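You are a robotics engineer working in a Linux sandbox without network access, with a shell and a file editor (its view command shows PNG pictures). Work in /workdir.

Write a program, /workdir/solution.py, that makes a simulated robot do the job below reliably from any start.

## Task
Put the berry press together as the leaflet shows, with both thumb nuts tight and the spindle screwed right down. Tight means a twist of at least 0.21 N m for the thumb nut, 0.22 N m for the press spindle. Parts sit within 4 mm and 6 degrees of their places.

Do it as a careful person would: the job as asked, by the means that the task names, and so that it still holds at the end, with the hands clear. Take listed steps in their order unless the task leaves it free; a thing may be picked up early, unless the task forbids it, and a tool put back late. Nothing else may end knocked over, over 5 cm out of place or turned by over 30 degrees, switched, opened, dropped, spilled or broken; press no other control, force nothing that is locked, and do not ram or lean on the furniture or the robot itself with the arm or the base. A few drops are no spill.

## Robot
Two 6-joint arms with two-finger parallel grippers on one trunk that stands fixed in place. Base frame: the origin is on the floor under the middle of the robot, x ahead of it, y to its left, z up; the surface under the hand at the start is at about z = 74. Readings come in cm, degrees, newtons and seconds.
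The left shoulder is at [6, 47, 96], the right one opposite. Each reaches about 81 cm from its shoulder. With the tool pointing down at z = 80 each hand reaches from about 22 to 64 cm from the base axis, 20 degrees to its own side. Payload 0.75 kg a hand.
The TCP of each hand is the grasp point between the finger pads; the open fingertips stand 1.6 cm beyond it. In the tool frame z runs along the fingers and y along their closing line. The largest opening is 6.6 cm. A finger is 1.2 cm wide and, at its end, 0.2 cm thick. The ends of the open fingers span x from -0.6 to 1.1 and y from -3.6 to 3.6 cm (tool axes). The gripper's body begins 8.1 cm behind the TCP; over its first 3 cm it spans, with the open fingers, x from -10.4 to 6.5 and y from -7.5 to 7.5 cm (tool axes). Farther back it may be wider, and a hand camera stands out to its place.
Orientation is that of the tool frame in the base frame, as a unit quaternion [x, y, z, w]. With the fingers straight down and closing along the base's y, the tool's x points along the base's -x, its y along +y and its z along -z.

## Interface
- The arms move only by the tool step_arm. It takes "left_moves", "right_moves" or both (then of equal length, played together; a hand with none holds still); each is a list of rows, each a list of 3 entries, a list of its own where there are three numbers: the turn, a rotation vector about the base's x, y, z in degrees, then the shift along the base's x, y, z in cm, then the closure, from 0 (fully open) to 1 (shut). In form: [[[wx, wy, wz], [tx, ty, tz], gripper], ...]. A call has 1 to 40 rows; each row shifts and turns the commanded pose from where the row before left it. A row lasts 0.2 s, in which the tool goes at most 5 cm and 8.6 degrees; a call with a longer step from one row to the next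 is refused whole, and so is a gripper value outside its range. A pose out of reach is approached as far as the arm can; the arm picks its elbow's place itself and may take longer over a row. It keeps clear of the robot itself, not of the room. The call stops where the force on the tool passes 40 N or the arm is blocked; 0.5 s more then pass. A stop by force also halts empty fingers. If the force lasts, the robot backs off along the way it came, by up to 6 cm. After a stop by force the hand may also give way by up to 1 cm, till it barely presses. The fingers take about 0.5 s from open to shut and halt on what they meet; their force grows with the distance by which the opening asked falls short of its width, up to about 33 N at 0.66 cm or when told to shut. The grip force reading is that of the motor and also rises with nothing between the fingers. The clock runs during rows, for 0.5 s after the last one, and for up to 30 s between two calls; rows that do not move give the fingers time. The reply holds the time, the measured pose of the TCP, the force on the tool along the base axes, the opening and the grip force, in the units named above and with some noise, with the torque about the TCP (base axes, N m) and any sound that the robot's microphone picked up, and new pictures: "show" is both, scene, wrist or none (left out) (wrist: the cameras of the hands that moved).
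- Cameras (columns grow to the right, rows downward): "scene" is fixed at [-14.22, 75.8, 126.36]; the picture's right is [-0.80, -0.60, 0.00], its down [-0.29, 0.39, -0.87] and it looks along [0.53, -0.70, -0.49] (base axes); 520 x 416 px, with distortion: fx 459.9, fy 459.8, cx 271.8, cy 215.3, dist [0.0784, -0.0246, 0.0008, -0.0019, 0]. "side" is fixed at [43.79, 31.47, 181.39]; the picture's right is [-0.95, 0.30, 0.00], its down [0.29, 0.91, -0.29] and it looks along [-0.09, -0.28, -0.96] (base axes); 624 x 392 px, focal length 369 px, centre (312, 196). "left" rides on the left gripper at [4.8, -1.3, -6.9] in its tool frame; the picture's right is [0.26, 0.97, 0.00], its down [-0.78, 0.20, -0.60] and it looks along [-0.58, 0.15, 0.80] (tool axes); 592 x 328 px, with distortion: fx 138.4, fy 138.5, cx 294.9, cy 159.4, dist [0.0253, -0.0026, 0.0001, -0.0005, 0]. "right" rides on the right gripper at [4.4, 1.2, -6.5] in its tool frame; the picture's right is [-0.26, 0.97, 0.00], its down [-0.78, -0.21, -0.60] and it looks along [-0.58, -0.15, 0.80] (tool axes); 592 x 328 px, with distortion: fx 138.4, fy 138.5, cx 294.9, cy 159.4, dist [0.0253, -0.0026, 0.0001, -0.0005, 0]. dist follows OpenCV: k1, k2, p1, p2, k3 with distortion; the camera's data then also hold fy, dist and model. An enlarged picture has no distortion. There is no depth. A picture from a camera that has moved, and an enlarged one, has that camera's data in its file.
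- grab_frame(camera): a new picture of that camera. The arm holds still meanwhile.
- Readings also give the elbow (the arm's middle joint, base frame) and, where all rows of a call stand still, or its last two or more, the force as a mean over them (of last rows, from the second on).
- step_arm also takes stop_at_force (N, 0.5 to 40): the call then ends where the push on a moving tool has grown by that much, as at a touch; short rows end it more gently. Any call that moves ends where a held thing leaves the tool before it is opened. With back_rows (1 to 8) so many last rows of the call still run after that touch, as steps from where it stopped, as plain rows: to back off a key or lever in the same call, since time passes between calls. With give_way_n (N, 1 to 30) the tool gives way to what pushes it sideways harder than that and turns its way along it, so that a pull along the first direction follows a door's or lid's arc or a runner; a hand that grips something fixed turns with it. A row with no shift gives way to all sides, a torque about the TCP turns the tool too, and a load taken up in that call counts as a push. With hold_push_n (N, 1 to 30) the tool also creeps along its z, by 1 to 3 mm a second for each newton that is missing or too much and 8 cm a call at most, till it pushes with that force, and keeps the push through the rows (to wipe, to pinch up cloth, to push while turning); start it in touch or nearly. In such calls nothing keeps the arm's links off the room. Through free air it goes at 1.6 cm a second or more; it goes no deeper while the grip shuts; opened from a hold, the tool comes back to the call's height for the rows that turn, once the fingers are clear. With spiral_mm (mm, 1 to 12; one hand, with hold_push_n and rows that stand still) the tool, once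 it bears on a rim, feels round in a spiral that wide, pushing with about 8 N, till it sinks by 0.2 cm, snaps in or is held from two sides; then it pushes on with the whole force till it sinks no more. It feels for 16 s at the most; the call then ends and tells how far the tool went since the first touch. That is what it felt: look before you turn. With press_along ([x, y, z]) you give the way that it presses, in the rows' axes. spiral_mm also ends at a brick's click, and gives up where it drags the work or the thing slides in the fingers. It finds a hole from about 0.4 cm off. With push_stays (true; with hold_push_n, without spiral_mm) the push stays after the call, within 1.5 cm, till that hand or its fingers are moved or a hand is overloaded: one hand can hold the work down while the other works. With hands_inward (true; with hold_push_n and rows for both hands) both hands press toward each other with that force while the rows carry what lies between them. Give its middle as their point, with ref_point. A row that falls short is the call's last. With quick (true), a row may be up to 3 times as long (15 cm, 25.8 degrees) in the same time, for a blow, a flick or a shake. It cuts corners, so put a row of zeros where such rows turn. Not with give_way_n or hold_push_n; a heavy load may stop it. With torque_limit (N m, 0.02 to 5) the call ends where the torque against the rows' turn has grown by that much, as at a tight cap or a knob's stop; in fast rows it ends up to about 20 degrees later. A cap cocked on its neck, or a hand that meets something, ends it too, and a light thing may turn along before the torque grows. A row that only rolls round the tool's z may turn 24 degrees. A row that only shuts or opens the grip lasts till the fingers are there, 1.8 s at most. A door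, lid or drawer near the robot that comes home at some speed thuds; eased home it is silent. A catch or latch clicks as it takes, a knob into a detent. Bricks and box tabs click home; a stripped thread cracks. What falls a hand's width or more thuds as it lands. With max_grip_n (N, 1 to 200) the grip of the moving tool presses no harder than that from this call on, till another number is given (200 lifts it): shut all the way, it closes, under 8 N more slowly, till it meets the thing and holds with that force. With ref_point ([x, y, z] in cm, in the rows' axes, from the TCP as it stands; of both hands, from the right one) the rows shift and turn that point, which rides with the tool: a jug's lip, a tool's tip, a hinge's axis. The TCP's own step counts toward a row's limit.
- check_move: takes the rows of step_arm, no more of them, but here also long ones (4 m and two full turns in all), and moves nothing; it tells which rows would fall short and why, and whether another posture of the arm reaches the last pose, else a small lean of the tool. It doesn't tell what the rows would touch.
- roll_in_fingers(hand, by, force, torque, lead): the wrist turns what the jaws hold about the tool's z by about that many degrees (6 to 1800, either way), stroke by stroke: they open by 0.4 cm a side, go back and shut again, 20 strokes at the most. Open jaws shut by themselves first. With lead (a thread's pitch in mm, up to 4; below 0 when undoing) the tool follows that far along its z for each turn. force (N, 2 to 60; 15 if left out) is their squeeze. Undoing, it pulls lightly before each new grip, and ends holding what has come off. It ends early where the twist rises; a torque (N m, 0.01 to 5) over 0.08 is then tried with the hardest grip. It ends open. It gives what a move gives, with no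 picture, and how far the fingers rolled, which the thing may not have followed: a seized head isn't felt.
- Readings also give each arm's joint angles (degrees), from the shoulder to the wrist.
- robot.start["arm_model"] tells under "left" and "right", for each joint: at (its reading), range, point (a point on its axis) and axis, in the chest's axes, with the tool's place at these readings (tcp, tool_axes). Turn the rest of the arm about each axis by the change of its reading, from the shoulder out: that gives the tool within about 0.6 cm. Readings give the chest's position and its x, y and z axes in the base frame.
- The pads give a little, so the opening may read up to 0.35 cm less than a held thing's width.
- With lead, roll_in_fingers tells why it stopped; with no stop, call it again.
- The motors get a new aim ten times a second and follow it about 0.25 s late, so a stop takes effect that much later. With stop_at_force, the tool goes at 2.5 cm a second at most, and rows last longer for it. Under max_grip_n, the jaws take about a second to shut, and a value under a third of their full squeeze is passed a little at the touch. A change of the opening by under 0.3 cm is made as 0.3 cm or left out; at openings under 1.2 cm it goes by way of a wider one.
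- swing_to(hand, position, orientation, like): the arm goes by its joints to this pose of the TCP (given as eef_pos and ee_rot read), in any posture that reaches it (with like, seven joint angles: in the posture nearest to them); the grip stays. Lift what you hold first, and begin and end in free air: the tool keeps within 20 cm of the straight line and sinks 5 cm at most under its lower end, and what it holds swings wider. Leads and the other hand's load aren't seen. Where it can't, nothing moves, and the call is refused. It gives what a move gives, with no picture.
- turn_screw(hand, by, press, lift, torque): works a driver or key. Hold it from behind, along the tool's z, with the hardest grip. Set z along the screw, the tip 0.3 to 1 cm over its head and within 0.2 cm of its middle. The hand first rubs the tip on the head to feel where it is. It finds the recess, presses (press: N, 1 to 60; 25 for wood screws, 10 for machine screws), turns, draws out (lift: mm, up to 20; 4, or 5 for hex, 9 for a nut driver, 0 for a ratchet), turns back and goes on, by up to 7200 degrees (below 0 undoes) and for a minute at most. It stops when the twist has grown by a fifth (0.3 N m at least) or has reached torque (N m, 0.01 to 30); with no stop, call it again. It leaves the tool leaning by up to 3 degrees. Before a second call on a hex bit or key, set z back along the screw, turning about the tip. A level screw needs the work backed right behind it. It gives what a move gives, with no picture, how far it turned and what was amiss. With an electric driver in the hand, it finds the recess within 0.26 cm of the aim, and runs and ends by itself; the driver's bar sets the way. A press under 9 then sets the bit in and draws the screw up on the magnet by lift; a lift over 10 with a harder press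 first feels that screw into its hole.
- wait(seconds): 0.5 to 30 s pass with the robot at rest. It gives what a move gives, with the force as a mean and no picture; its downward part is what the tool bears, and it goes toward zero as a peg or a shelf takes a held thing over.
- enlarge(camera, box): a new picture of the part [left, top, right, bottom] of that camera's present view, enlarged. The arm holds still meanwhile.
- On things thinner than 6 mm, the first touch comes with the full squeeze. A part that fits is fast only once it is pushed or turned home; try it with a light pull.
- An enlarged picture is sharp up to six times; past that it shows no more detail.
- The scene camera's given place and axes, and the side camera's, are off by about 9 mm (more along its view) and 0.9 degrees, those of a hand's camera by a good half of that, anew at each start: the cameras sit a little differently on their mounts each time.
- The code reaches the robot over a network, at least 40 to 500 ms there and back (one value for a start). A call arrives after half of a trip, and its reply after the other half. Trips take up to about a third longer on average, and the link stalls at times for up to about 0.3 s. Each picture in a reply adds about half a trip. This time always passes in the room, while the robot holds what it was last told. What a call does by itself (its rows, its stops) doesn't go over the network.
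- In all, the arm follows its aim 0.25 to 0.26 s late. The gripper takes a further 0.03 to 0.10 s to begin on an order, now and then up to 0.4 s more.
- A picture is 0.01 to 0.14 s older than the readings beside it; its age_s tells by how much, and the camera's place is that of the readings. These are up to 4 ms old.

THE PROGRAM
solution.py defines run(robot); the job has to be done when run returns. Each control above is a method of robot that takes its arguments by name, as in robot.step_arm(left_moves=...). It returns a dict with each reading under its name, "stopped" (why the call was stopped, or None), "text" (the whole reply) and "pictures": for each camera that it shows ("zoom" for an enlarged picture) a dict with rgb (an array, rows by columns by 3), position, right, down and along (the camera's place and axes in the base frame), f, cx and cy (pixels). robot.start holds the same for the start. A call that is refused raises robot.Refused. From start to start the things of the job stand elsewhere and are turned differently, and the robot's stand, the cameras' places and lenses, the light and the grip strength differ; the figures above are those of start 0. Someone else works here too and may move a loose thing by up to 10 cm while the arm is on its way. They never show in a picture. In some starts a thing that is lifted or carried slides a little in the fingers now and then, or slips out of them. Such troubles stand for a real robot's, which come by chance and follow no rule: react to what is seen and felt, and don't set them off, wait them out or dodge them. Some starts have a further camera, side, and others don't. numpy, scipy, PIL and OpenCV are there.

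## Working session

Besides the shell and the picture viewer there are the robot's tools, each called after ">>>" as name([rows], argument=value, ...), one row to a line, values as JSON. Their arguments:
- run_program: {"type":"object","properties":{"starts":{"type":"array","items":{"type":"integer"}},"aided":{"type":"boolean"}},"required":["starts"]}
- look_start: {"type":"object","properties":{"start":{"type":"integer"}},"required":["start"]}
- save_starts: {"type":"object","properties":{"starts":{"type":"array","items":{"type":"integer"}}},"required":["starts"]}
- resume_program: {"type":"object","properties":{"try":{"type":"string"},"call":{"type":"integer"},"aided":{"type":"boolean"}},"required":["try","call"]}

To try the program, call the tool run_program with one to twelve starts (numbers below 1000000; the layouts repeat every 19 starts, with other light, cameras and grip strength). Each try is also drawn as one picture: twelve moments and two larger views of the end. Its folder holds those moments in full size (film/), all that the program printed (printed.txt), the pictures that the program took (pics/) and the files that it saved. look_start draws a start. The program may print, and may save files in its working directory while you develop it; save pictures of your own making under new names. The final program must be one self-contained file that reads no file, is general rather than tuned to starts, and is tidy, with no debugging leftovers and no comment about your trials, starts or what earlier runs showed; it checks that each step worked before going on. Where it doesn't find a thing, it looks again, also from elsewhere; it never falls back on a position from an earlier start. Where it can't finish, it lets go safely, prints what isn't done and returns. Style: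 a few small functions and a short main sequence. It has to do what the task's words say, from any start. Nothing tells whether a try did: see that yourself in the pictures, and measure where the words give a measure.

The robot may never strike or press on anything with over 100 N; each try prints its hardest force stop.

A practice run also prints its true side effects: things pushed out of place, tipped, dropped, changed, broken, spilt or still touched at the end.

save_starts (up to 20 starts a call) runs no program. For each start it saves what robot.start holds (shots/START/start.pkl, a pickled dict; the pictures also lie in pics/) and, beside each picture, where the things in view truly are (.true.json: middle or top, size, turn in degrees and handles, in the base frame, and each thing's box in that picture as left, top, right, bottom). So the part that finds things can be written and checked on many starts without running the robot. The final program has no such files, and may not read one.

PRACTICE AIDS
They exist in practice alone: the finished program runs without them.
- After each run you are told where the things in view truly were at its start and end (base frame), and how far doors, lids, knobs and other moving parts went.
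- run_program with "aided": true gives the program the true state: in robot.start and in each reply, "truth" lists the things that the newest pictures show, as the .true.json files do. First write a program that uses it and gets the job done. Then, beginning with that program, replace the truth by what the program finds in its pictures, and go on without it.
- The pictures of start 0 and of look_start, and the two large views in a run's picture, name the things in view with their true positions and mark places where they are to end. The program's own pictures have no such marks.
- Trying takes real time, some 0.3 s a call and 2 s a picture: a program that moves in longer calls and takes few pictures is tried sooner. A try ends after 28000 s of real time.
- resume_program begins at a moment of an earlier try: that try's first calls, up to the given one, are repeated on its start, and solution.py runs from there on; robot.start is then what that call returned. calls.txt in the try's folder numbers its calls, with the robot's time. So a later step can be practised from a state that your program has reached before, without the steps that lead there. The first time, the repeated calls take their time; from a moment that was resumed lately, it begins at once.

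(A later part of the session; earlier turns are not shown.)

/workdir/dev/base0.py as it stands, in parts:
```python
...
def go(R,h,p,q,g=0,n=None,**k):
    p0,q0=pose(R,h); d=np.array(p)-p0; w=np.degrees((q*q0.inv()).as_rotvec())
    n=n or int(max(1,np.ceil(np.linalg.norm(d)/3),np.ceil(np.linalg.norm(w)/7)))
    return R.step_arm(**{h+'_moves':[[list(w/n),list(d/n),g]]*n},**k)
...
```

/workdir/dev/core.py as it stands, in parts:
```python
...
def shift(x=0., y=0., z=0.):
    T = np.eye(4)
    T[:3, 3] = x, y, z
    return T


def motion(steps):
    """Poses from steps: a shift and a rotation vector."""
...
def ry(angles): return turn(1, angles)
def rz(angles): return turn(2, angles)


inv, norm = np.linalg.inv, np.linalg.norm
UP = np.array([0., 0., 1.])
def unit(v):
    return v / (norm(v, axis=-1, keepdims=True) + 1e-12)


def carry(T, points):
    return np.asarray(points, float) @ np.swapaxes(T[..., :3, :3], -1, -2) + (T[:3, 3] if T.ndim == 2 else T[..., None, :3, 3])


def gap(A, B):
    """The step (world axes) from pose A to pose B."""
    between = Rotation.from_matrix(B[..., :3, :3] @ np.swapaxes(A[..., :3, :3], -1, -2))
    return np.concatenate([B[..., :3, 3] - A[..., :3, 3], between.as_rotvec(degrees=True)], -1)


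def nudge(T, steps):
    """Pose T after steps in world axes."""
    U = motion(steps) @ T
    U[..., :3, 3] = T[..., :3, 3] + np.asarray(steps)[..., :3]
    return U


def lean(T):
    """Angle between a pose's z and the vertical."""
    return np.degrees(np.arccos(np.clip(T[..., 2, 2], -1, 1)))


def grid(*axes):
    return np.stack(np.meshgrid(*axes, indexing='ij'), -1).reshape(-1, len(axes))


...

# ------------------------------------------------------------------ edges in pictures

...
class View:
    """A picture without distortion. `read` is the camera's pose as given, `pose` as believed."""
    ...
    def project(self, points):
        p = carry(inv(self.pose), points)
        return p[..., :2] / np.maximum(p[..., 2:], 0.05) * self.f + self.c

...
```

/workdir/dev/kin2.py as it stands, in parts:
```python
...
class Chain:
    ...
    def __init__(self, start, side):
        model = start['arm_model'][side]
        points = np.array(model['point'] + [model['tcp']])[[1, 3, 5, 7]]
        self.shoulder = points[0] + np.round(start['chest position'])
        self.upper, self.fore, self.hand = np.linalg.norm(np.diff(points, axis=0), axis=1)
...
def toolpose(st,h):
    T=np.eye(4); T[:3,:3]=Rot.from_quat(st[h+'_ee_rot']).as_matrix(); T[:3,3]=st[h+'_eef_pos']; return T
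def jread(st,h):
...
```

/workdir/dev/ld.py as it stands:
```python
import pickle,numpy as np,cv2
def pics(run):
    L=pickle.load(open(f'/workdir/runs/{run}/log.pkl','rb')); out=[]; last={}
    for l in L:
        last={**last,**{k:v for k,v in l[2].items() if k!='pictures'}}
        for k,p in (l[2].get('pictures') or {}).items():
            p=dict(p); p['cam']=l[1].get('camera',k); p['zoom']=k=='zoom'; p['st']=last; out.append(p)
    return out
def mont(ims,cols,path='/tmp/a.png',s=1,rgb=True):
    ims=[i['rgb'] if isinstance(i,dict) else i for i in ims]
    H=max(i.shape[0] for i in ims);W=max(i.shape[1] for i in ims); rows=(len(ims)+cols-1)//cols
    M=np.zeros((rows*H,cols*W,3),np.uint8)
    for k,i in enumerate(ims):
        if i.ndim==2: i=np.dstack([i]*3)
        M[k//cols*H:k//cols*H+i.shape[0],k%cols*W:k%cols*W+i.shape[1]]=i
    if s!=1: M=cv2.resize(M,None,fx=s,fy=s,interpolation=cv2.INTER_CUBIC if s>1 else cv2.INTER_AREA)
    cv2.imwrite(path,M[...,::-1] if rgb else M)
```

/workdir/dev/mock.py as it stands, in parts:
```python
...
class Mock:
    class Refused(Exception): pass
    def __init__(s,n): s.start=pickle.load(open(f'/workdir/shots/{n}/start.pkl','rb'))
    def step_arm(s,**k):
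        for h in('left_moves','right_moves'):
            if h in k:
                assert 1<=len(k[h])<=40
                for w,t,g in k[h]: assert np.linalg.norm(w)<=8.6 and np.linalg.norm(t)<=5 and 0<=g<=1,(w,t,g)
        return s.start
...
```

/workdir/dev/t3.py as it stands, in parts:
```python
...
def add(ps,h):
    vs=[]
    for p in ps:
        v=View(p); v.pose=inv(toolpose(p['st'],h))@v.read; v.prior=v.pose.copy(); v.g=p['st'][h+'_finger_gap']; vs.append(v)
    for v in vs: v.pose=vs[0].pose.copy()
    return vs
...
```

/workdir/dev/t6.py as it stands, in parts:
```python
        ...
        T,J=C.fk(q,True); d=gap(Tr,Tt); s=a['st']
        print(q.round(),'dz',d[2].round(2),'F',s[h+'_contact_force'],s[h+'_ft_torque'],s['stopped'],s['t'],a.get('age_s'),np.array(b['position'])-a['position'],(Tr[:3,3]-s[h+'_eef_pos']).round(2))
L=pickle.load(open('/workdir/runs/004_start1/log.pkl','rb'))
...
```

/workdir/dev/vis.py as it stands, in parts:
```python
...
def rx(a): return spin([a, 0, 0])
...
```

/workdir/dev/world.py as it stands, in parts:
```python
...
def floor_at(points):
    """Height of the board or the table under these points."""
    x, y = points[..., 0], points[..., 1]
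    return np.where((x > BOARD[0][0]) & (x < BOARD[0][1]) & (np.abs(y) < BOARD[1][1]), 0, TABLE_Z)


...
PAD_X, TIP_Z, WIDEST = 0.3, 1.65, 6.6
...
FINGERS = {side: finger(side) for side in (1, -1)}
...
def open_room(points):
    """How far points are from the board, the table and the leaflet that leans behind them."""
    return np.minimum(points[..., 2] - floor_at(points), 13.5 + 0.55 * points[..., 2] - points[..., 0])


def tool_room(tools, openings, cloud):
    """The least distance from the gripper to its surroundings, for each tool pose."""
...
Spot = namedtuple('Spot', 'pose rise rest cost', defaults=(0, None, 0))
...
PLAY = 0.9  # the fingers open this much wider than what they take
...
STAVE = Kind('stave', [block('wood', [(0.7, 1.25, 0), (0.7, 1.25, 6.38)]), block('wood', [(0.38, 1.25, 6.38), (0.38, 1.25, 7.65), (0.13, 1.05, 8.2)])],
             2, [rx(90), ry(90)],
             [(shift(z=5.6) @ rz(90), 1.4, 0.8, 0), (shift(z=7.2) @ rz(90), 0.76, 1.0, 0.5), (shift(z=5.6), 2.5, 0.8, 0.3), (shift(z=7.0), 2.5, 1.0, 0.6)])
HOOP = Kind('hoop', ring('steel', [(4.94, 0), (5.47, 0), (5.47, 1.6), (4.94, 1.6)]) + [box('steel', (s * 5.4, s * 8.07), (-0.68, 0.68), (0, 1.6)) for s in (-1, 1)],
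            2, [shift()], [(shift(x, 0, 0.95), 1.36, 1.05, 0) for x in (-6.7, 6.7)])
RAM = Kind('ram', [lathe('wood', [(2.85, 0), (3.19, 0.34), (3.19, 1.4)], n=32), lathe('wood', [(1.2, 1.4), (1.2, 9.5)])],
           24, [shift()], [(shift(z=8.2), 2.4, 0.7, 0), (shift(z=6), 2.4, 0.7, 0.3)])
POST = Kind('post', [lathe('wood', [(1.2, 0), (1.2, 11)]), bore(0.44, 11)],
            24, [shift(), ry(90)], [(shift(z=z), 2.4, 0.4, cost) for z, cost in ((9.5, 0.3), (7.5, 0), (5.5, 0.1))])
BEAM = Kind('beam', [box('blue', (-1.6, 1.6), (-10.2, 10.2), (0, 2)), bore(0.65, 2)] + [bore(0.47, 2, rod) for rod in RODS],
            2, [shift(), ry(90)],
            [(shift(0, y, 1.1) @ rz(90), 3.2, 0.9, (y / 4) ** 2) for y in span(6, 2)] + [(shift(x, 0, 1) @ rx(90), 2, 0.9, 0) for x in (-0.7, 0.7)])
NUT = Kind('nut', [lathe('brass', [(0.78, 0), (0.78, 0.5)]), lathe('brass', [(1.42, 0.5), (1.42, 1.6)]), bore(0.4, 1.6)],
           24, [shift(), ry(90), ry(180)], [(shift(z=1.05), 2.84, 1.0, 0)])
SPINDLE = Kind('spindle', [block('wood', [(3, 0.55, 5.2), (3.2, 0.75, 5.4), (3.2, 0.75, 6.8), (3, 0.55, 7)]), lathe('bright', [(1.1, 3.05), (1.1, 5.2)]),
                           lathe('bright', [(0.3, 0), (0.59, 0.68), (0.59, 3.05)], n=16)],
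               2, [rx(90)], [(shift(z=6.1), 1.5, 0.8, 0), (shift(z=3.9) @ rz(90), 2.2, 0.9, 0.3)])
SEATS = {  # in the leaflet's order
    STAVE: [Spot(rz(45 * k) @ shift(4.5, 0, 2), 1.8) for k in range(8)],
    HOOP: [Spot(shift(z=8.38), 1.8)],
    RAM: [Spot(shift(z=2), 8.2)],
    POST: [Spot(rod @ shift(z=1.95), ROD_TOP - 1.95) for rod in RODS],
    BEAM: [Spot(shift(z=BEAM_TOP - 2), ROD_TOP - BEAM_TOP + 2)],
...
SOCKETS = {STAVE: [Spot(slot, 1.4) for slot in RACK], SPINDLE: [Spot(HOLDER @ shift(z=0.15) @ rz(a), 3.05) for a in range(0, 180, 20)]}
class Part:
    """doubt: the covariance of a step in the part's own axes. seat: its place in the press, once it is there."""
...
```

```bash
cd /workdir/dev; cat > arm.py <<'E'
from world import *


# ------------------------------------------------------------------ one arm
# Joints: waist, shoulder (from upright), elbow (from straight), forearm roll, wrist pitch, wrist roll.

STICTION = np.array([0.12, 0.85, 0.35, 0.12, 0.15, 0.12])  # how far a joint's aim must lead it before it moves


def ease(s):
    s = np.clip(s, 0, 1)
    return s * s * (3 - 2 * s)


class Hand:
    """An arm with its gripper and camera, in the world's frame.

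    errors: true less read, as learnt from the pictures: six joints, the shoulder's place, a step of the camera's mount."""

    def __init__(self, robot, side, base):
        self.robot, self.side, self.base = robot, side, base
        model = robot.start['arm_model'][side]
        points = np.array(model['point'] + [model['tcp']])[[1, 3, 5, 7]]
        self.shoulder, self.lengths = points[0] + robot.start['chest position'], norm(np.diff(points, axis=0), axis=1)
        self.errors, self.doubt = np.zeros(15), np.diag(np.square([1.5, 1.5, 2, 4, 3, 4, 1, 1, 1, .4, .4, .4, .3, .3, .3]))
        self.closure, self.load, self.hold = 0., None, None
        self.read, self.lead = self.solve(self.read_pose(robot.start)), np.zeros(6)
        self.note(robot.start)
        self.mount = inv(self.read_pose(robot.start)) @ View(robot.start['pictures'][side]).read
        self.lens = View(robot.start['pictures'][side])

    # -- kinematics in the robot's base frame, and in the world's

    def chain(self, q):
        upper, fore, hand = self.lengths
        waist, shoulder, elbow, roll, pitch, twist = np.moveaxis(q, -1, 0)
        return shift(*self.shoulder) @ rz(waist) @ ry(shoulder) @ shift(z=upper) @ ry(elbow) @ shift(z=fore) @ rz(roll) @ ry(pitch) @ shift(z=hand) @ rz(twist)

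    def solve(self, T):
        upper, fore, hand = self.lengths
        x, y, z = np.moveaxis(T[..., :3, 3] - hand * T[..., :3, 2] - self.shoulder, -1, 0)
        elbow = np.arccos(np.clip((x * x + y * y + z * z - upper ** 2 - fore ** 2) / (2 * upper * fore), -1, 1))
        shoulder = np.arctan2(np.hypot(x, y), z) - np.arctan2(fore * np.sin(elbow), upper + fore * np.cos(elbow))
        R = ry(-np.degrees(shoulder + elbow)) @ rz(-np.degrees(np.arctan2(y, x))) @ T
        return np.degrees(np.stack([np.arctan2(y, x), shoulder, elbow, np.arctan2(R[..., 1, 2], R[..., 0, 2]),
                                    np.arccos(np.clip(R[..., 2, 2], -1, 1)), np.arctan2(R[..., 2, 1], -R[..., 2, 0])], -1))

    def tool_at(self, read, errors=None):
        errors = self.errors if errors is None else errors
        return self.base @ shift(*errors[6:9]) @ self.chain(read + errors[:6])

    def camera_at(self, read, errors=None):
        errors = self.errors if errors is None else errors
        return self.tool_at(read, errors) @ self.mount @ motion(errors[9:])

    def joints_for(self, tools):
        """The readings at which the tool truly has these poses."""
        return self.solve(inv(self.base @ shift(*self.errors[6:9])) @ tools) - self.errors[:6]

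    def slopes(self, frame_at):
        """Steps of the tool or the camera, in its own axes, per unit of each error."""
        moved = np.array([frame_at(self.read, self.errors + 0.01 * e) for e in np.eye(15)])
        return gap(shift(), inv(frame_at(self.read)) @ moved).T / 0.01

    @property
    def pose(self):
        return self.tool_at(self.read)

    def strain(self, tools):
        """How awkward these tool poses are for the arm; infinite where it can't hold them well."""
        _, shoulder, elbow, roll, pitch, twist = np.moveaxis(self.joints_for(tools), -1, 0)
        cost = (np.maximum(48 - elbow, 0) / 16) ** 2 + ((180 - lean(tools)) / 40) ** 2 + (roll / 60) ** 2 + (20 / pitch) ** 2 + (twist / 150) ** 4
        fine = (elbow > 26) & (elbow < 135) & (shoulder < 77) & (np.abs(roll) < 150) & (pitch > 16) & (pitch < 118) & (np.abs(twist) < 165)
        return np.where(fine & (lean(tools) > 95), cost, np.inf)

    # -- readings

    def read_pose(self, reply):
        T = shift(*reply[self.side + '_eef_pos'])
        T[:3, :3] = Rotation.from_quat(reply[self.side + '_ee_rot']).as_matrix()
        return T

    def moved_to(self, read):
        travel = np.abs(read - self.read).max() / 30
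        self.doubt = self.doubt + np.diag(np.square([.1, .2, .2, .2, .3, .2, .1, .1, .1, 0, 0, 0, 0, 0, 0])) * (0.1 + travel)
        self.lead, self.read = self.lead - (read - self.read), read
        self.carry_load()

    def carry_load(self):
        if self.load:
            self.load.pose = self.pose @ self.hold

    def note(self, reply):
        self.moved_to(self.solve(self.read_pose(reply)))
        self.opening, self.torque = reply[self.side + '_finger_gap'], np.array(reply[self.side + '_ft_torque'])

    # -- moving

    def follow(self, path, touching=False, **options):
        """Runs through joint readings, a row each, with every joint's aim leading by its stiction.

        `lead` keeps track of that lead; while touching it also holds what the soft joints give way."""
        aims, lead, turned_at = [self.read + self.lead], self.lead, self.read
        for q in path:
            moves = np.abs(q - turned_at) > 0.04
            lead, turned_at = np.where(moves, np.sign(q - turned_at) * STICTION, np.clip(lead, -STICTION, STICTION)), np.where(moves, q, turned_at)
            aims.append(q + lead)
        poses = self.chain(np.array(aims))
        steps = gap(poses[:-1], poses[1:])
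        parts = np.ceil(np.maximum(norm(steps[:, :3], axis=1) / 4.9, norm(steps[:, 3:], axis=1) / 8.5) + 1e-6).astype(int)
        rows = [[list(step[3:]), list(step[:3]), self.closure] for step in np.repeat(steps / parts[:, None], parts, axis=0)]
        self.lead = aims[-1] - self.read
        for first in range(0, len(rows), 40):
            reply = self.robot.step_arm(**{self.side + '_moves': rows[first:first + 40]}, **options)
            self.note(reply)
            if reply['stopped']:
                self.lead = np.zeros(6)
                return reply['stopped']
        if not touching:
            self.lead = np.clip(self.lead, -STICTION, STICTION)

    def line(self, goal, pace=1.5):
        """Joint readings along the straight way to a pose, at about `pace` cm a row."""
        step = gap(self.pose, goal)
        rows = 1 + int(np.ceil(max(norm(step[:3]) / pace, norm(step[3:]) / 4)))
        return self.joints_for(nudge(self.pose, ease(np.arange(1, rows + 1) / rows)[:, None] * step))

    def move(self, goal, within=0.3, point=(0, 0, 0), pace=1.5):
        """Goes straight to a pose, and on till this point of the tool is that close to its place sideways."""
        for _ in range(5):
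            miss = carry(goal, point) - carry(self.pose, point)
            if norm(miss * [1, 1, 0.4]) < within and norm(gap(self.pose, goal)[3:]) < 0.5 + 4 * within:
                return True
            if self.follow(self.line(goal, pace)):
                return False
        return norm(gap(self.pose, goal)[:3]) < 0.5 + within

    def open_to(self, opening, **options):
        self.closure = float(np.clip(1 - opening / WIDEST, 0, 1))
        self.note(self.robot.step_arm(**{self.side + '_moves': [[[0, 0, 0], [0, 0, 0], self.closure]]}, **options))

    def picture(self, points=None):
        """What the hand's camera sees; enlarged to these points, if any are given."""
        if points is None:
            view = View(self.robot.grab_frame(camera=self.side)['pictures'][self.side])
        else:
            size, self.lens.pose = self.lens.size, self.camera_at(self.read)
            pixels = np.clip(self.lens.project(points), 0, size)
            half = size / 2 * np.clip(((np.ptp(pixels, axis=0) + 16) / size).max(), 1 / 5, 1)
            middle = np.clip((pixels.min(0) + pixels.max(0)) / 2, half, size - half)
            frame = np.round(np.r_[middle - half, middle + half]).astype(int).tolist()
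            view = View(self.robot.enlarge(camera=self.side, box=frame)['pictures']['zoom'])
        self.moved_to(self.solve(view.read @ inv(self.mount)))
        view.hand, view.joints, view.opening = self, self.read, self.opening
        view.pose = self.camera_at(self.read)
        return view

    def scene(self, read, opening):
        tool = self.tool_at(read)
        return [(FINGERS[side], tool @ shift(y=side * opening / 2)) for side in (1, -1)]
E
cat > plan.py <<'E'
from arm import *


# ------------------------------------------------------------------ planning

Hop = namedtuple('Hop', 'hand grasp width spot goal')
Hop.__doc__ = """One pick and place: the tool's pose in the part's axes, and the part's pose where it is let go."""


def way_out(tools):
    """The way on which open fingers leave what lies between them: as nearly up as their closing line allows."""
    closing = tools[..., :3, 1]
    return unit(UP - closing * closing[..., 2:])


def backed(tools, distance):
    result = tools.copy()
    result[..., :3, 3] += way_out(tools) * np.asarray(distance)[..., None]
    return result


def hover_height(kind, pose, tools):
    """How far the fingers have to back off to be clear of the part."""
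    tips = tools[..., :3, 3] + TIP_Z * tools[..., :3, 2]
    return np.clip(carry(pose, kind.model.cloud)[:, 2].max() - tips[..., 2] + 1.5, 3, 8)


def levelled(kind, pose):
    """A round part's pose, spun so that its y is level."""
    side = np.cross(UP, pose[:3, 2])
    if not kind.round or norm(side) < 0.03:
        return pose
    x, y, _ = side @ pose[:3, :3]
    return pose @ rz(np.degrees(np.arctan2(-x, y)))


def grasp_costs(hand, kind, pose, rise, cloud):
    """The cost of every grasp (rows) on every look-alike (columns) of a part at this pose."""
    tools = pose @ kind.turns @ kind.grasps[:, None]
    costs = hand.strain(tools) + (np.abs(tools[..., 2, 1]) / 0.5) ** 2
    some = np.nonzero(costs < 12)
    tools, opening = tools[some], kind.widths[some[0]] + PLAY
    stages = [tools, backed(tools, 1.2), backed(tools, hover_height(kind, pose, tools)), shift(z=rise / 2 + 0.7) @ tools, shift(z=rise + 1.5) @ tools]
    cost = np.max([costs[some]] + [hand.strain(stage) for stage in (stages[2], stages[4])], axis=0)
    cloud = cloud[norm(cloud - pose[:3, 3], axis=1) < 26 + rise]
    room = np.where(cost < 12, 2., 0)
    for k, stage in enumerate(stages):
        free = room > 0.1
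        around = np.vstack([cloud, carry(pose, kind.model.cloud)]) if k in (1, 2) else cloud
        room[free] = np.minimum(room[free], tool_room(stage[free], opening[free], around))
    costs = np.full(costs.shape, np.inf)
    costs[some] = np.where(room > 0.1, cost + (0.25 / np.maximum(room, 0.1)) ** 2, np.inf)
    return costs


def parking(kind, cloud):
    """Free spots where a part can be put down, to be taken again otherwise or by the other hand."""
    around = cKDTree(cloud[cloud[:, 2] > 0.3])
    spots = [spot for spot in SOCKETS.get(kind, []) if around.query(carry(spot.pose, [0, 0, 5.5]))[0] > 1.6]
    places = sorted(grid(np.arange(-16, 9, 3), np.arange(-30, 31, 3)), key=lambda p: np.hypot(p[0] + 14, p[1]))
    for index, rest in enumerate(kind.rests[:2] if kind not in SOCKETS else []):
        for yaw in [0] if kind.round and not index else range(0, 360 if kind.round else 180, 30):
            chosen = []
            for x, y in places:
                pose = shift(x, y) @ rz(yaw) @ rest
                points = carry(pose, kind.model.cloud[::3])
                if len(chosen) < 4 and all(np.hypot(x - u, y - v) > 8 for u, v in chosen) and floor_at(points * 1.03).min() == 0 \
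                        and around.query(points, distance_upper_bound=2.5)[0].min() > 2.5:
                    chosen.append((x, y))
                    spots.append(Spot(pose, cost=3 * index))
    return spots


def plan(hands, part, seat, cloud):
    """The first hop of the cheapest chain of hops that brings the part to its seat, or None."""
    kind = part.kind
    sockets = [spot for spot in SOCKETS.get(kind, []) + SEATS[kind] if norm(carry(spot.pose, kind.model.middle) - part.middle) < 1.5]
    start = Spot(levelled(kind, part.pose), sockets[0].rise if sockets else 0)
    spots, tables = [], []
    for batch in (lambda: [start, seat]), (lambda: parking(kind, cloud)):
        for spot in batch():
            spots.append(spot)
            tables.append([grasp_costs(hand, kind, spot.pose, spot.rise, cloud) for hand in hands])
        best = np.min(tables, axis=3)
        hops = best[:, None] + best + kind.costs + np.array([spot.cost + 4 for spot in spots])[:, None, None]
        cheapest, onward = hops.min((2, 3)), np.where(np.arange(len(spots)) == 1, 0, np.inf)
        for _ in range(3):
            onward = np.minimum(onward, (cheapest + onward).min(1))
        to = (cheapest[0] + onward).argmin()
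        if cheapest[0, to] + onward[to] < 11:
            break
    if np.isfinite(cheapest[0, to] + onward[to]):
        h, g = np.unravel_index(hops[0, to].argmin(), hops.shape[2:])
        taken, put = (kind.turns[tables[k][h][g].argmin()] for k in (0, to))
        grasp = inv(part.pose) @ start.pose @ taken @ kind.grasps[g]
        return Hop(hands[h], grasp, kind.widths[g], spots[to], spots[to].pose @ put @ kind.grasps[g] @ inv(grasp))


def route(hand, goal, cloud):
    """Joint readings for a way through free air to these, raised as far as is needed to pass over things."""
    def path(rise, rows):
        s = np.arange(1, rows + 1)[:, None] / rows
        wait = 0.12 if rise else 0
        return hand.read + (goal - hand.read) * ease((s - wait) / (1 - 2 * wait)) + ease(np.minimum(s, 1 - s) / 0.3) * rise * np.array([0, -1, 0, 0, 0.4, 0])

    def room(tools):
        free = tool_room(tools, max(hand.opening, WIDEST * (1 - hand.closure)), cloud)
        if hand.load:
            points = carry(tools @ hand.hold, hand.load.kind.model.cloud[::2])
            free = np.minimum(free, np.minimum(tree.query(points, distance_upper_bound=3)[0], open_room(points)).min(1))
        return free

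    tree, ends = cKDTree(cloud), hand.tool_at(np.array([hand.read, goal]))
    tried = []
    for rise in (0, 3, 6, 10, 15, 22):
        tools = hand.tool_at(path(rise, 40))
        from_ends = norm(tools[:, None, :3, 3] - ends[:, :3, 3], axis=2)
        lack = (np.minimum(1.5, (np.minimum(room(ends), 1.5) - 0.3 + 0.2 * from_ends).min(1)) - room(tools)).max()
        steps = gap(tools[:-1], tools[1:])
        tried.append((lack, rise, 1 + int(40 * max(norm(steps[:, :3], axis=1).max() / 4, norm(steps[:, 3:], axis=1).max() / 8))))
        if lack < 0:
            break
    _, rise, rows = min(tried)
    return path(rise, max(rows, 3))
E
cat > offl.py <<'E'
import pickle,json,glob,time,sys
from plan import *
np.set_printoptions(precision=1,suppress=True,linewidth=200)
B={0:(45,7),7:(45,7),10:(45,7),1:(45,2),11:(45,2),2:(50,-8),3:(40,-8),15:(40,-8),4:(40,2),5:(40,2),8:(40,2),6:(55,-3),9:(45,-13),16:(45,-13),12:(45,-3),13:(45,-3),14:(55,2),17:(55,2),18:(45,-8)}
KIND={'oak stave':STAVE,'basket hoop':HOOP,'press ram':RAM,'hollow post':POST,'press beam':BEAM,'thumb nut':NUT,'press spindle':SPINDLE}
def truth(s):
    T={}
    for f in glob.glob(f'/workdir/shots/{s}/pics/*.true.json'):
        for t in json.load(open(f))['things']: T[tuple(t['centre'])]=t
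    return list(T.values())
if __name__=='__main__':
  for s in range(19):
    print(s,B[s],'; '.join(f"{t['name'].split()[1]} {np.array(t['centre'])-[*B[s],75.2]} y{t['yaw']:.0f} t{t['tilt']}" for t in truth(s) if KIND[t['name']] not in(STAVE,POST)))
E
python offl.py
```

```text
0 (45, 7) hoop [ -4.5 -20.5   0.8] y-90 t0; ram [ -4.8 -34.6   4.7] y-151 t0; beam [-17.   33.2   1. ] y-112 t0; nut [-18.5 -22.8   0.8] y-111 t0; nut [-13.9 -30.9   0.8] y178 t0; spindle [  9.  -27.5   1.1] y-4 t90
1 (45, 2) hoop [ -4.5 -20.5   0.8] y-90 t0; ram [ -7.8 -32.8   4.7] y46 t0; beam [-14.8   2.3   1. ] y-93 t0; nut [-20.  -14.4   0.1] y88 t53; nut [-20.4 -32.8  -0.2] y-88 t22; spindle [  1.2 -31.6   1.1] y161 t90
2 (50, -8) hoop [ -4.5 -20.5   0.8] y-90 t0; ram [ -9.2 -41.    4.3] y-100 t23; beam [-16.9  19.7   1. ] y-81 t0; nut [-20.1 -18.4  -0.1] y-56 t24; nut [-11.9 -31.9   0.8] y164 t0; spindle [  7.2 -30.2   1.1] y89 t90
3 (40, -8) hoop [ -4.5 -20.5   0.8] y-90 t0; ram [ -7.6 -32.2   4.7] y7 t0; beam [-17.3  18.2   1. ] y81 t0; nut [-16.4 -13.7   0.8] y96 t0; nut [-17.7 -32.4   0.8] y-139 t0; spindle [ 10.2 -28.7   1.1] y-113 t90
4 (40, 2) hoop [ -4.5 -20.5   0.8] y-90 t0; ram [ -6.  -34.8   4.7] y-143 t0; beam [-17.4  23.9   1. ] y100 t0; nut [-20.3 -17.2   0.1] y-91 t90; nut [-18.9 -32.3   0.8] y-13 t0; spindle [  5.  -33.    3.7] y-90 t0
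5 (40, 2) hoop [ -4.5 -20.5   0.8] y-90 t0; ram [-11.4 -38.7   4.7] y64 t0; beam [-12.4  29.7   1. ] y95 t0; nut [-20.6 -19.1   0.1] y81 t90; nut [-12.6 -29.4   0.8] y-18 t0; spindle [  0.6 -28.9   1.1] y36 t90
6 (55, -3) hoop [-10.4 -41.2   0.5] y82 t9; ram [-18.2  -4.1   4.7] y176 t0; beam [-18.   33.7   1. ] y105 t0; nut [-20.1 -17.5  -0.2] y155 t25; nut [ -9.4 -28.9   0.8] y-95 t0; spindle [  5.  -33.    3.7] y-90 t0
7 (45, 7) hoop [ -4.5 -20.5   0.8] y-90 t0; ram [-17.7 -41.    4.3] y-119 t24; beam [-10.2  40.    0.7] y172 t18; nut [-16.1 -15.5   0.8] y-132 t0; nut [-12.7 -29.9   0.8] y45 t0; spindle [  6.7 -30.7   1.1] y-147 t90
8 (40, 2) hoop [ -6.7 -21.3   0.8] y176 t0; ram [-15.6 -41.    4.3] y-169 t23; beam [-15.  25.   1.] y-90 t0; nut [-20.  -30.    0.1] y54 t50; nut [ -4.4 -34.6   0.8] y156 t0; spindle [  5.  -33.    3.7] y-90 t0
9 (45, -13) hoop [ -4.5 -20.5   0.8] y-90 t0; ram [  8.4 -37.8   4.7] y125 t0; beam [-6.5 41.3 -0.2] y4 t0; nut [-20.  -16.1   0.1] y92 t56; nut [-15.5 -30.    0.8] y-90 t0; spindle [  2.7 -30.7   1.1] y150 t90
10 (45, 7) hoop [ -3.9 -18.    0.8] y92 t0; ram [ -5.2 -42.2   4.1] y-94 t14; beam [-15.4  36.1   1. ] y104 t0; nut [-16.7 -11.9   0.8] y99 t0; nut [-18.4 -28.6   0.8] y-54 t0; spindle [  2.5 -31.3   1.1] y153 t90
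11 (45, 2) hoop [ -4.5 -20.5   0.8] y-90 t0; ram [ -1.4 -41.8   4.1] y76 t15; beam [-7.8 40.1  0.5] y180 t32; nut [-18.7 -27.3   0.8] y-100 t0; nut [-13.1 -33.    0.8] y-141 t0; spindle [  5.  -33.    3.7] y-90 t0
12 (45, -3) hoop [ -4.5 -20.5   0.8] y-90 t0; ram [-16.5 -37.4   4.7] y-95 t0; beam [-15.2  19.9   1. ] y-96 t0; nut [-20.1 -22.7  -0.2] y-162 t24; nut [ -5.  -29.1   0.8] y-104 t0; spindle [  5.  -33.    3.7] y-90 t0
13 (45, -3) hoop [ -4.5 -20.5   0.8] y-90 t0; ram [ -3.2 -35.1   4.7] y83 t0; beam [-16.6  16.6   1. ] y-73 t0; nut [-18.2 -30.3   0.8] y119 t0; nut [-12.9 -33.7   0.8] y31 t0; spindle [ 10.4 -31.1   1.1] y-46 t90
14 (55, 2) hoop [ -4.5 -20.5   0.8] y-90 t0; ram [ -6.9 -35.8   4.7] y150 t0; beam [-18.3  13.2   1. ] y-84 t0; nut [-20.3 -21.8  -0.2] y-93 t23; nut [-18.4 -32.5   0.8] y-132 t0; spindle [ 10.7 -29.4   1.4] y122 t112
15 (40, -8) hoop [ -4.5 -20.5   0.8] y-90 t0; ram [ -3.9 -37.2   4.7] y-173 t0; beam [-16.1  30.3   1. ] y113 t0; nut [-18.3 -20.6   0.8] y-172 t0; nut [-16.7 -34.5   0.8] y-112 t0; spindle [ 11.5 -33.6   1.1] y-145 t90
16 (45, -13) hoop [ -4.5 -20.5   0.8] y-90 t0; ram [ -4.  -33.    4.7] y-90 t0; beam [-13.3  23.3   1. ] y-90 t0; nut [-17.  -18.7   0.8] y-74 t0; nut [-15.8 -28.5   0.8] y101 t0; spindle [ 13.2 -30.4   0.2] y153 t99
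17 (55, 2) hoop [ -4.5 -20.5   0.8] y-90 t0; ram [-13.1 -41.1   4.3] y-27 t21; beam [-21.4  15.6   0.4] y92 t90; nut [-20.1 -20.5   0. ] y-136 t52; nut [-16.1 -30.7   0.8] y-99 t0; spindle [  5.  -33.    3.7] y-90 t0
18 (45, -8) hoop [ -4.5 -20.5   0.8] y-90 t0; ram [-18.6 -36.5   4.7] y178 t0; beam [-21.8  29.9   0.4] y-87 t90; nut [-20.1 -24.4  -0.1] y59 t25; nut [-11.8 -34.3   0.8] y30 t0; spindle [  1.8 -31.6   1.1] y169 t90
```

```bash
cd /workdir/dev; cat > offl2.py <<'E'
from offl import *
class Fake:
    def __init__(s,n): s.start=pickle.load(open(f'/workdir/shots/{n}/start.pkl','rb'))
def parts_of(s):
    out=[]
    for t in truth(s):
        k=KIND[t['name']]; c=np.array(t['centre'])-[*B[s],75.2]; R=rz(t['yaw']+(90 if k in(HOOP,BEAM) else 0))
        if k is SPINDLE and t['tilt']: R=R@rx(t['tilt'])
        elif t['tilt']: R=(rx(t['tilt']*-np.sign(c[1])) if abs(c[1])>38 else ry(-t['tilt']))@R
        out.append(Part(k,shift(*c)@R@shift(*-k.model.middle),None))
    return out
def cloud_of(parts,skip,base):
    pl=carry(base,grid([18],np.arange(-60,60,1.),[77.5,83.5]))
    return np.vstack([FIXED.cloud,pl]+[carry(p.pose,p.kind.model.cloud) for p in parts if p is not skip])
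if __name__=='__main__':
 for s in map(int,sys.argv[1:]):
    t0=time.time(); base=shift(-B[s][0],-B[s][1],-75.2); hands=[Hand(Fake(s),h,base) for h in('left','right')]; parts=parts_of(s); line=f'{s} {B[s]}'
    for kind,seats in SEATS.items():
        line+=f'\n  {kind.name}:'
        if kind is STAVE: seats=[seats[k] for k in (7,0,6,1,5,2,4,3)]
        for seat in seats:
            part=min((p for p in parts if p.kind is kind and not p.seat),key=lambda p:norm(p.middle-seat.pose[:3,3]))
            for n in range(4):
                hop=plan(hands,part,seat,cloud_of(parts,part,base))
                if hop is None: line+=' NONE'; break
                a,b=part.pose@hop.grasp,hop.goal@hop.grasp
                line+=f" {hop.hand.side[0].upper()}{hop.width:.1f}/{180-lean(a):.0f}>{180-lean(b):.0f}e{hop.hand.joints_for(b)[2]:.0f}"
                part.pose=hop.goal
                if hop.spot is seat: break
            part.seat=seat; part.pose=seat.pose; line+=' |'
    print(line.replace('\n ',' '),f'{time.time()-t0:.0f}s',flush=True)
E
export OMP_NUM_THREADS=1 OPENBLAS_NUM_THREADS=1; (python offl2.py 0 4 6 16 17 > /tmp/o1.txt &  python offl2.py 1 2 3 9 14 >/tmp/o2.txt; wait); cat /tmp/o1.txt /tmp/o2.txt
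```

```text
0 (45, 7)  stave: L2.5/15>15e45 | L1.4/15>15e46 | L1.4/30>30e58 | NONE | L1.4/8>8e53 | L1.4/7>8e100 L1.4/30>30e81 | L1.4/0>0e56 | L1.4/8>8e62 |  hoop: R1.4/0>0e62 L1.4/0>0e60 |  ram: R2.4/38>37e47 |  post: L2.4/0>0e65 | L2.4/30>30e57 |  beam: L3.2/8>8e51 |  nut: L2.8/30>30e85 | R2.8/22>22e49 |  spindle: NONE | 3s
4 (40, 2)  stave: L2.5/15>15e43 | L1.4/15>15e45 | L1.4/30>30e50 | L2.5/60>60e35 | L1.4/8>8e48 | L1.4/30>30e77 | L1.4/0>0e51 | L1.4/8>8e58 |  hoop: R1.4/0>0e39 |  ram: R2.4/15>15e48 |  post: L2.4/0>0e66 | L2.4/38>38e63 |  beam: L3.2/7>8e59 |  nut: R2.8/15>15e103 L2.8/15>75e57 | R2.8/8>8e57 |  spindle: R1.5/75>75e65 | 4s
6 (55, -3)  stave: NONE | NONE | NONE | NONE | L1.4/0>0e56 L1.4/38>38e34 | L1.4/38>38e32 | NONE | NONE |  hoop: R1.4/25>22e44 |  ram: R2.4/38>38e53 |  post: L2.4/38>38e58 | L2.4/15>15e53 R2.4/30>30e65 |  beam: L3.2/45>45e37 |  nut: R2.8/20>45e32 | R2.8/22>22e48 |  spindle: R1.5/75>75e59 | 6s
16 (45, -13)  stave: NONE | R1.4/15>15e59 | L1.4/0>0e55 R1.4/30>30e93 | L1.4/0>0e55 R1.4/15>15e39 | L1.4/0>0e55 R1.4/22>22e76 | L1.4/0>0e55 R1.4/30>30e74 | L1.4/0>0e55 R1.4/15>15e58 | L1.4/0>0e55 R1.4/15>15e78 |  hoop: R1.4/0>0e75 |  ram: R2.4/0>0e58 |  post: L2.4/38>38e59 | L2.4/22>22e54 R2.4/0>0e76 |  beam: R3.2/15>15e71 |  nut: R2.8/15>15e46 | R2.8/0>0e70 |  spindle: NONE | 7s
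17 (55, 2)  stave: NONE | NONE | NONE | NONE | L1.4/0>0e54 L1.4/30>30e42 | L1.4/30>30e43 | L2.5/60>60e61 | NONE |  hoop: R1.4/0>0e61 L1.4/22>22e38 |  ram: R2.4/25>45e46 |  post: L2.4/30>30e60 | L2.4/15>15e64 R2.4/30>30e54 |  beam: NONE |  nut: R2.8/8>60e34 | R2.8/30>30e47 |  spindle: R1.5/75>75e40 | 6s
1 (45, 2)  stave: L2.5/22>22e41 | L1.4/22>22e36 | L1.4/30>30e38 | NONE | L1.4/15>15e48 | L1.4/30>30e69 | L1.4/8>8e48 | L1.4/8>8e46 |  hoop: R1.4/15>15e43 |  ram: R2.4/30>30e50 |  post: L2.4/8>8e62 | L2.4/38>38e51 |  beam: L3.2/15>15e45 |  nut: R2.8/1>52e46 | R2.8/8>30e65 |  spindle: NONE | 2s
2 (50, -8)  stave: NONE | NONE | NONE | NONE | L1.4/45>45e42 | L1.4/45>45e30 | L1.4/0>0e71 R2.5/60>60e86 | NONE |  hoop: R1.4/0>0e50 |  ram: R2.4/0>22e62 |  post: L2.4/30>30e52 | L2.4/15>15e49 R2.4/8>8e62 |  beam: R3.2/15>15e50 |  nut: R2.8/6>30e44 | R2.8/0>0e45 |  spindle: NONE | 6s
3 (40, -8)  stave: L2.5/38>38e39 | NONE | L1.4/0>0e79 R1.4/30>30e92 | NONE | L1.4/30>30e45 | L1.4/30>30e44 | L1.4/22>22e44 | L2.5/60>60e90 |  hoop: R1.4/0>0e73 |  ram: R2.4/0>0e58 |  post: L2.4/22>22e67 | L2.4/0>0e49 R2.4/0>0e79 |  beam: L3.2/15>15e39 |  nut: R2.8/15>15e47 | R2.8/15>15e66 |  spindle: NONE | 7s
9 (45, -13)  stave: NONE | R1.4/15>15e59 | L1.4/0>0e55 R1.4/30>30e93 | L1.4/0>0e55 R1.4/15>15e38 | L1.4/0>0e55 R1.4/22>22e76 | L1.4/0>0e55 R1.4/30>30e74 | L1.4/0>0e55 R1.4/15>15e58 | L1.4/0>0e55 R1.4/15>15e78 |  hoop: R1.4/0>0e75 |  ram: R2.4/0>0e58 |  post: L2.4/38>38e59 | L2.4/22>22e54 R2.4/0>0e76 |  beam: L3.2/0>0e56 R3.2/0>0e60 |  nut: R2.8/4>60e48 | R2.8/0>0e70 |  spindle: NONE | 8s
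14 (55, 2)  stave: NONE | NONE | NONE | NONE | L1.4/0>0e54 L1.4/30>30e42 | L1.4/30>30e43 | L2.5/60>60e61 | NONE |  hoop: R1.4/0>0e61 L1.4/22>22e38 |  ram: R2.4/45>45e46 |  post: L2.4/30>30e60 | L2.4/15>15e55 R2.4/30>30e54 |  beam: L3.2/30>30e36 |  nut: R2.8/37>60e34 | R2.8/30>30e47 |  spindle: NONE | 8s
```

```bash
cd /workdir/dev; python - <<'E'
from ld import *
import os
for r in ('003_start3','005_start8','006_start8','002_start3'):
    try:
        P=pics(r); print(r,len(P),[(p['cam'][0],int(p['f'])) for p in P])
    except Exception as e: print(r,e)
P=pics('006_start8'); mont(P[4:],4,s=.6)
E
```

```text
003_start3 10 [('s', 568), ('r', 138), ('l', 138), ('s', 358), ('r', 138), ('r', 418), ('r', 138), ('r', 414), ('s', 568), ('r', 138)]
005_start8 [Errno 2] No such file or directory: '/workdir/runs/005_start8/log.pkl'
006_start8 29 [('s', 474), ('r', 138), ('l', 138), ('s', 496), ('s', 474), ('l', 138), ('l', 279), ('s', 863), ('s', 2154), ('l', 138), ('l', 279), ('s', 863), ('s', 2154), ('l', 138), ('l', 279), ('s', 863), ('s', 2154), ('l', 138), ('l', 279), ('s', 863), ('s', 2154), ('l', 138), ('l', 279), ('s', 863), ('s', 2154), ('l', 138), ('l', 279), ('s', 863), ('s', 2154)]
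002_start3 [Errno 2] No such file or directory: '/workdir/runs/002_start3/log.pkl'
```

View /tmp/a.png

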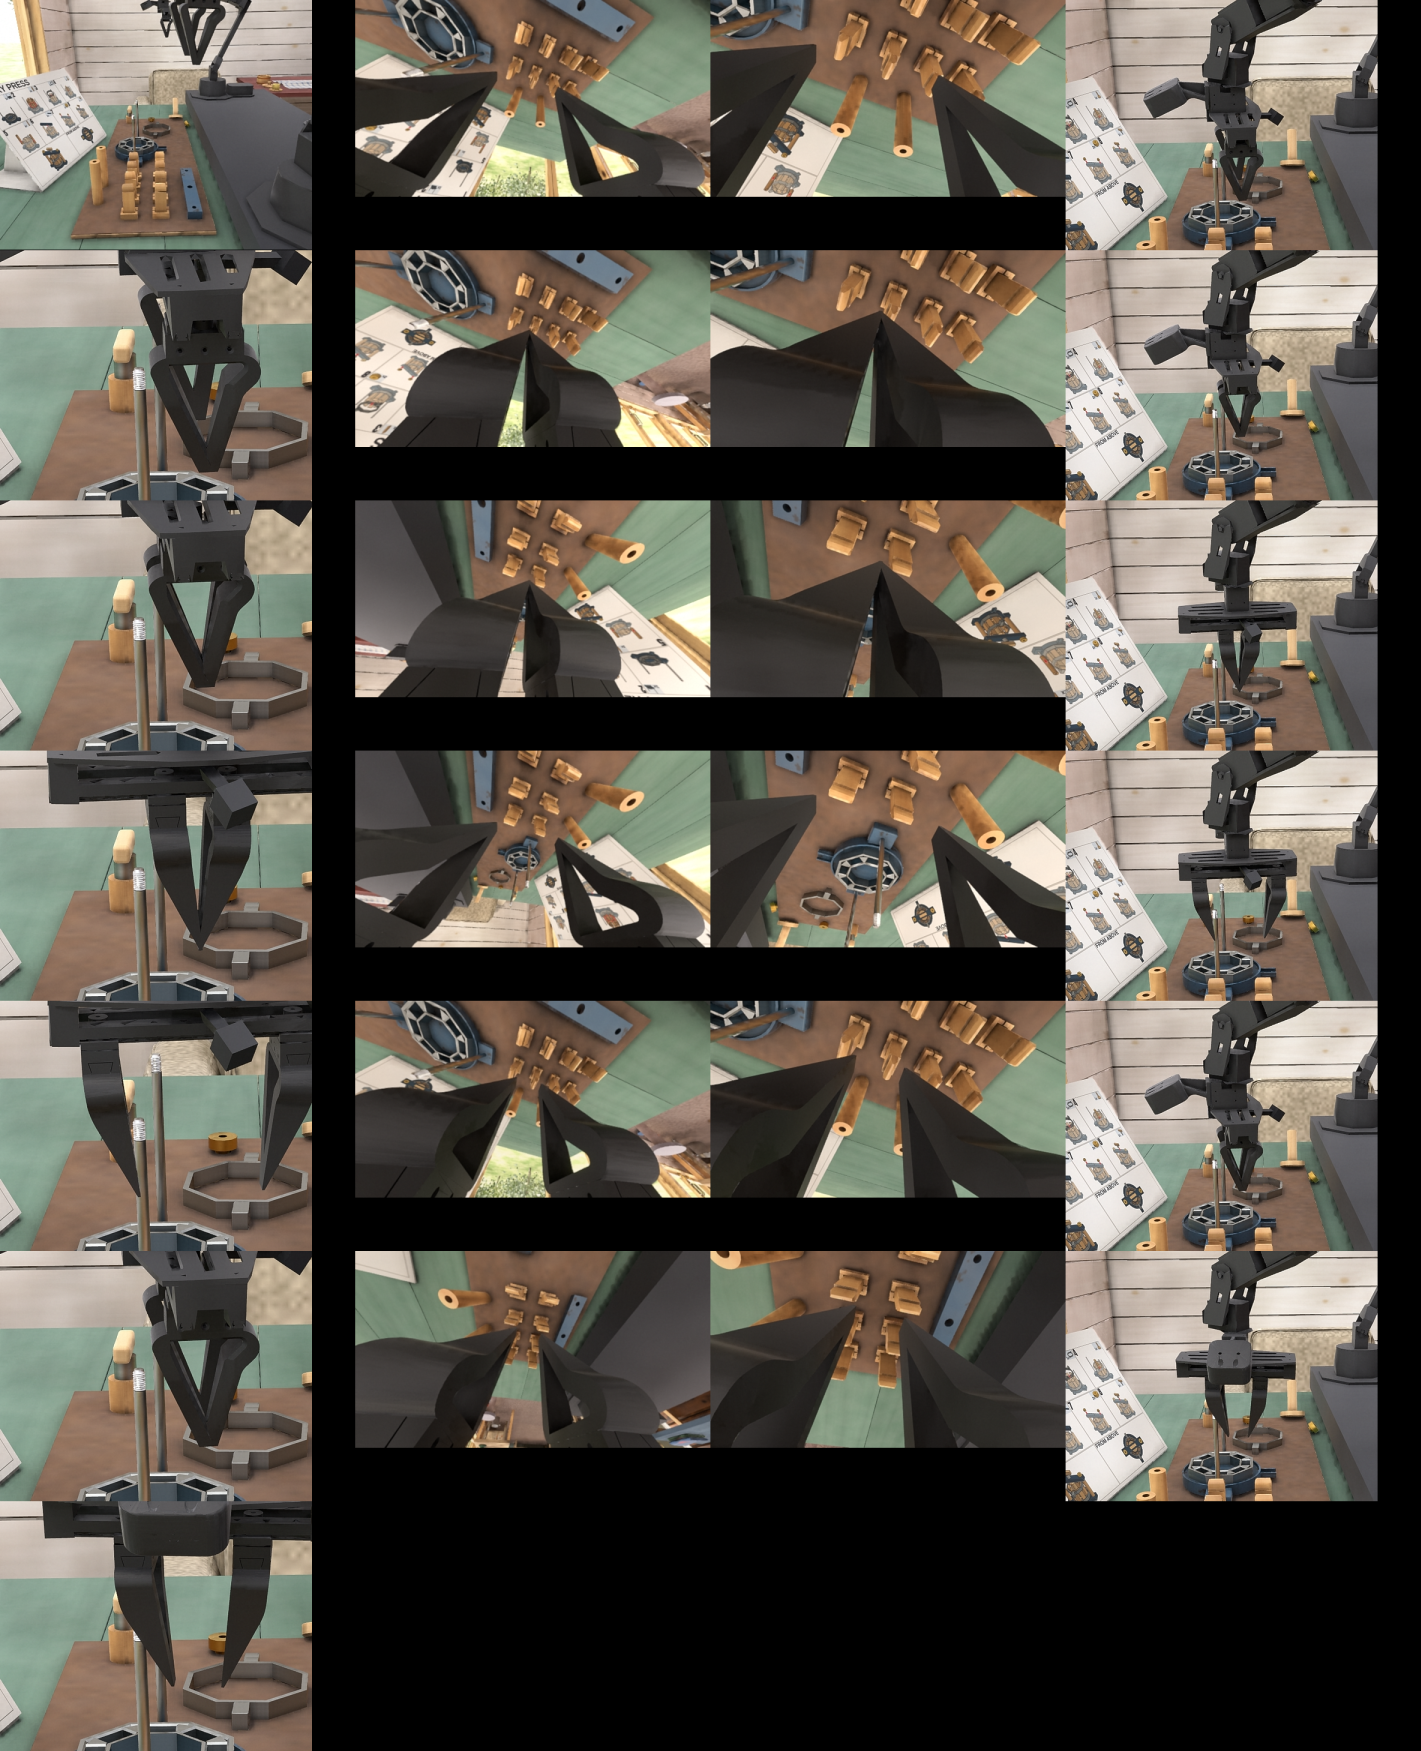

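```bash
cd /workdir/dev; cat > t11.py <<'E'
from ld import *; from core import *
from kin2 import toolpose
P=pics('006_start8')[4:]
ims=[]
for k,plane,tip in((7,0,None),(11,1,None)):
    p=P[k]; v=View(p); T=nudge(toolpose(p['st'],'left'),np.array([-.7,-.6,.2,-4.7,2,4.7]))
    S=4; im=cv2.resize(p['rgb'],None,fx=S,fy=S,interpolation=cv2.INTER_CUBIC); im=(255*(im/255.)**.6).astype(np.uint8)
    for a in range(-10,11,2):
        for z in range(-16,3,2):
            q=[a,0,z] if plane==0 else [0,a,z]
            u=((v.project(carry(T,q))+.5)*S).astype(int); cv2.circle(im,tuple(u.tolist()),3 if a and z else 5,(255,0,0),-1)
    c=((v.project(carry(T,[0,0,-7]))+.5)*S).astype(int); ims.append(im[max(0,c[1]-400):c[1]+400,c[0]-400:c[0]+400])
mont(ims,2)
E
python t11.py
```

```text
(no output)
```

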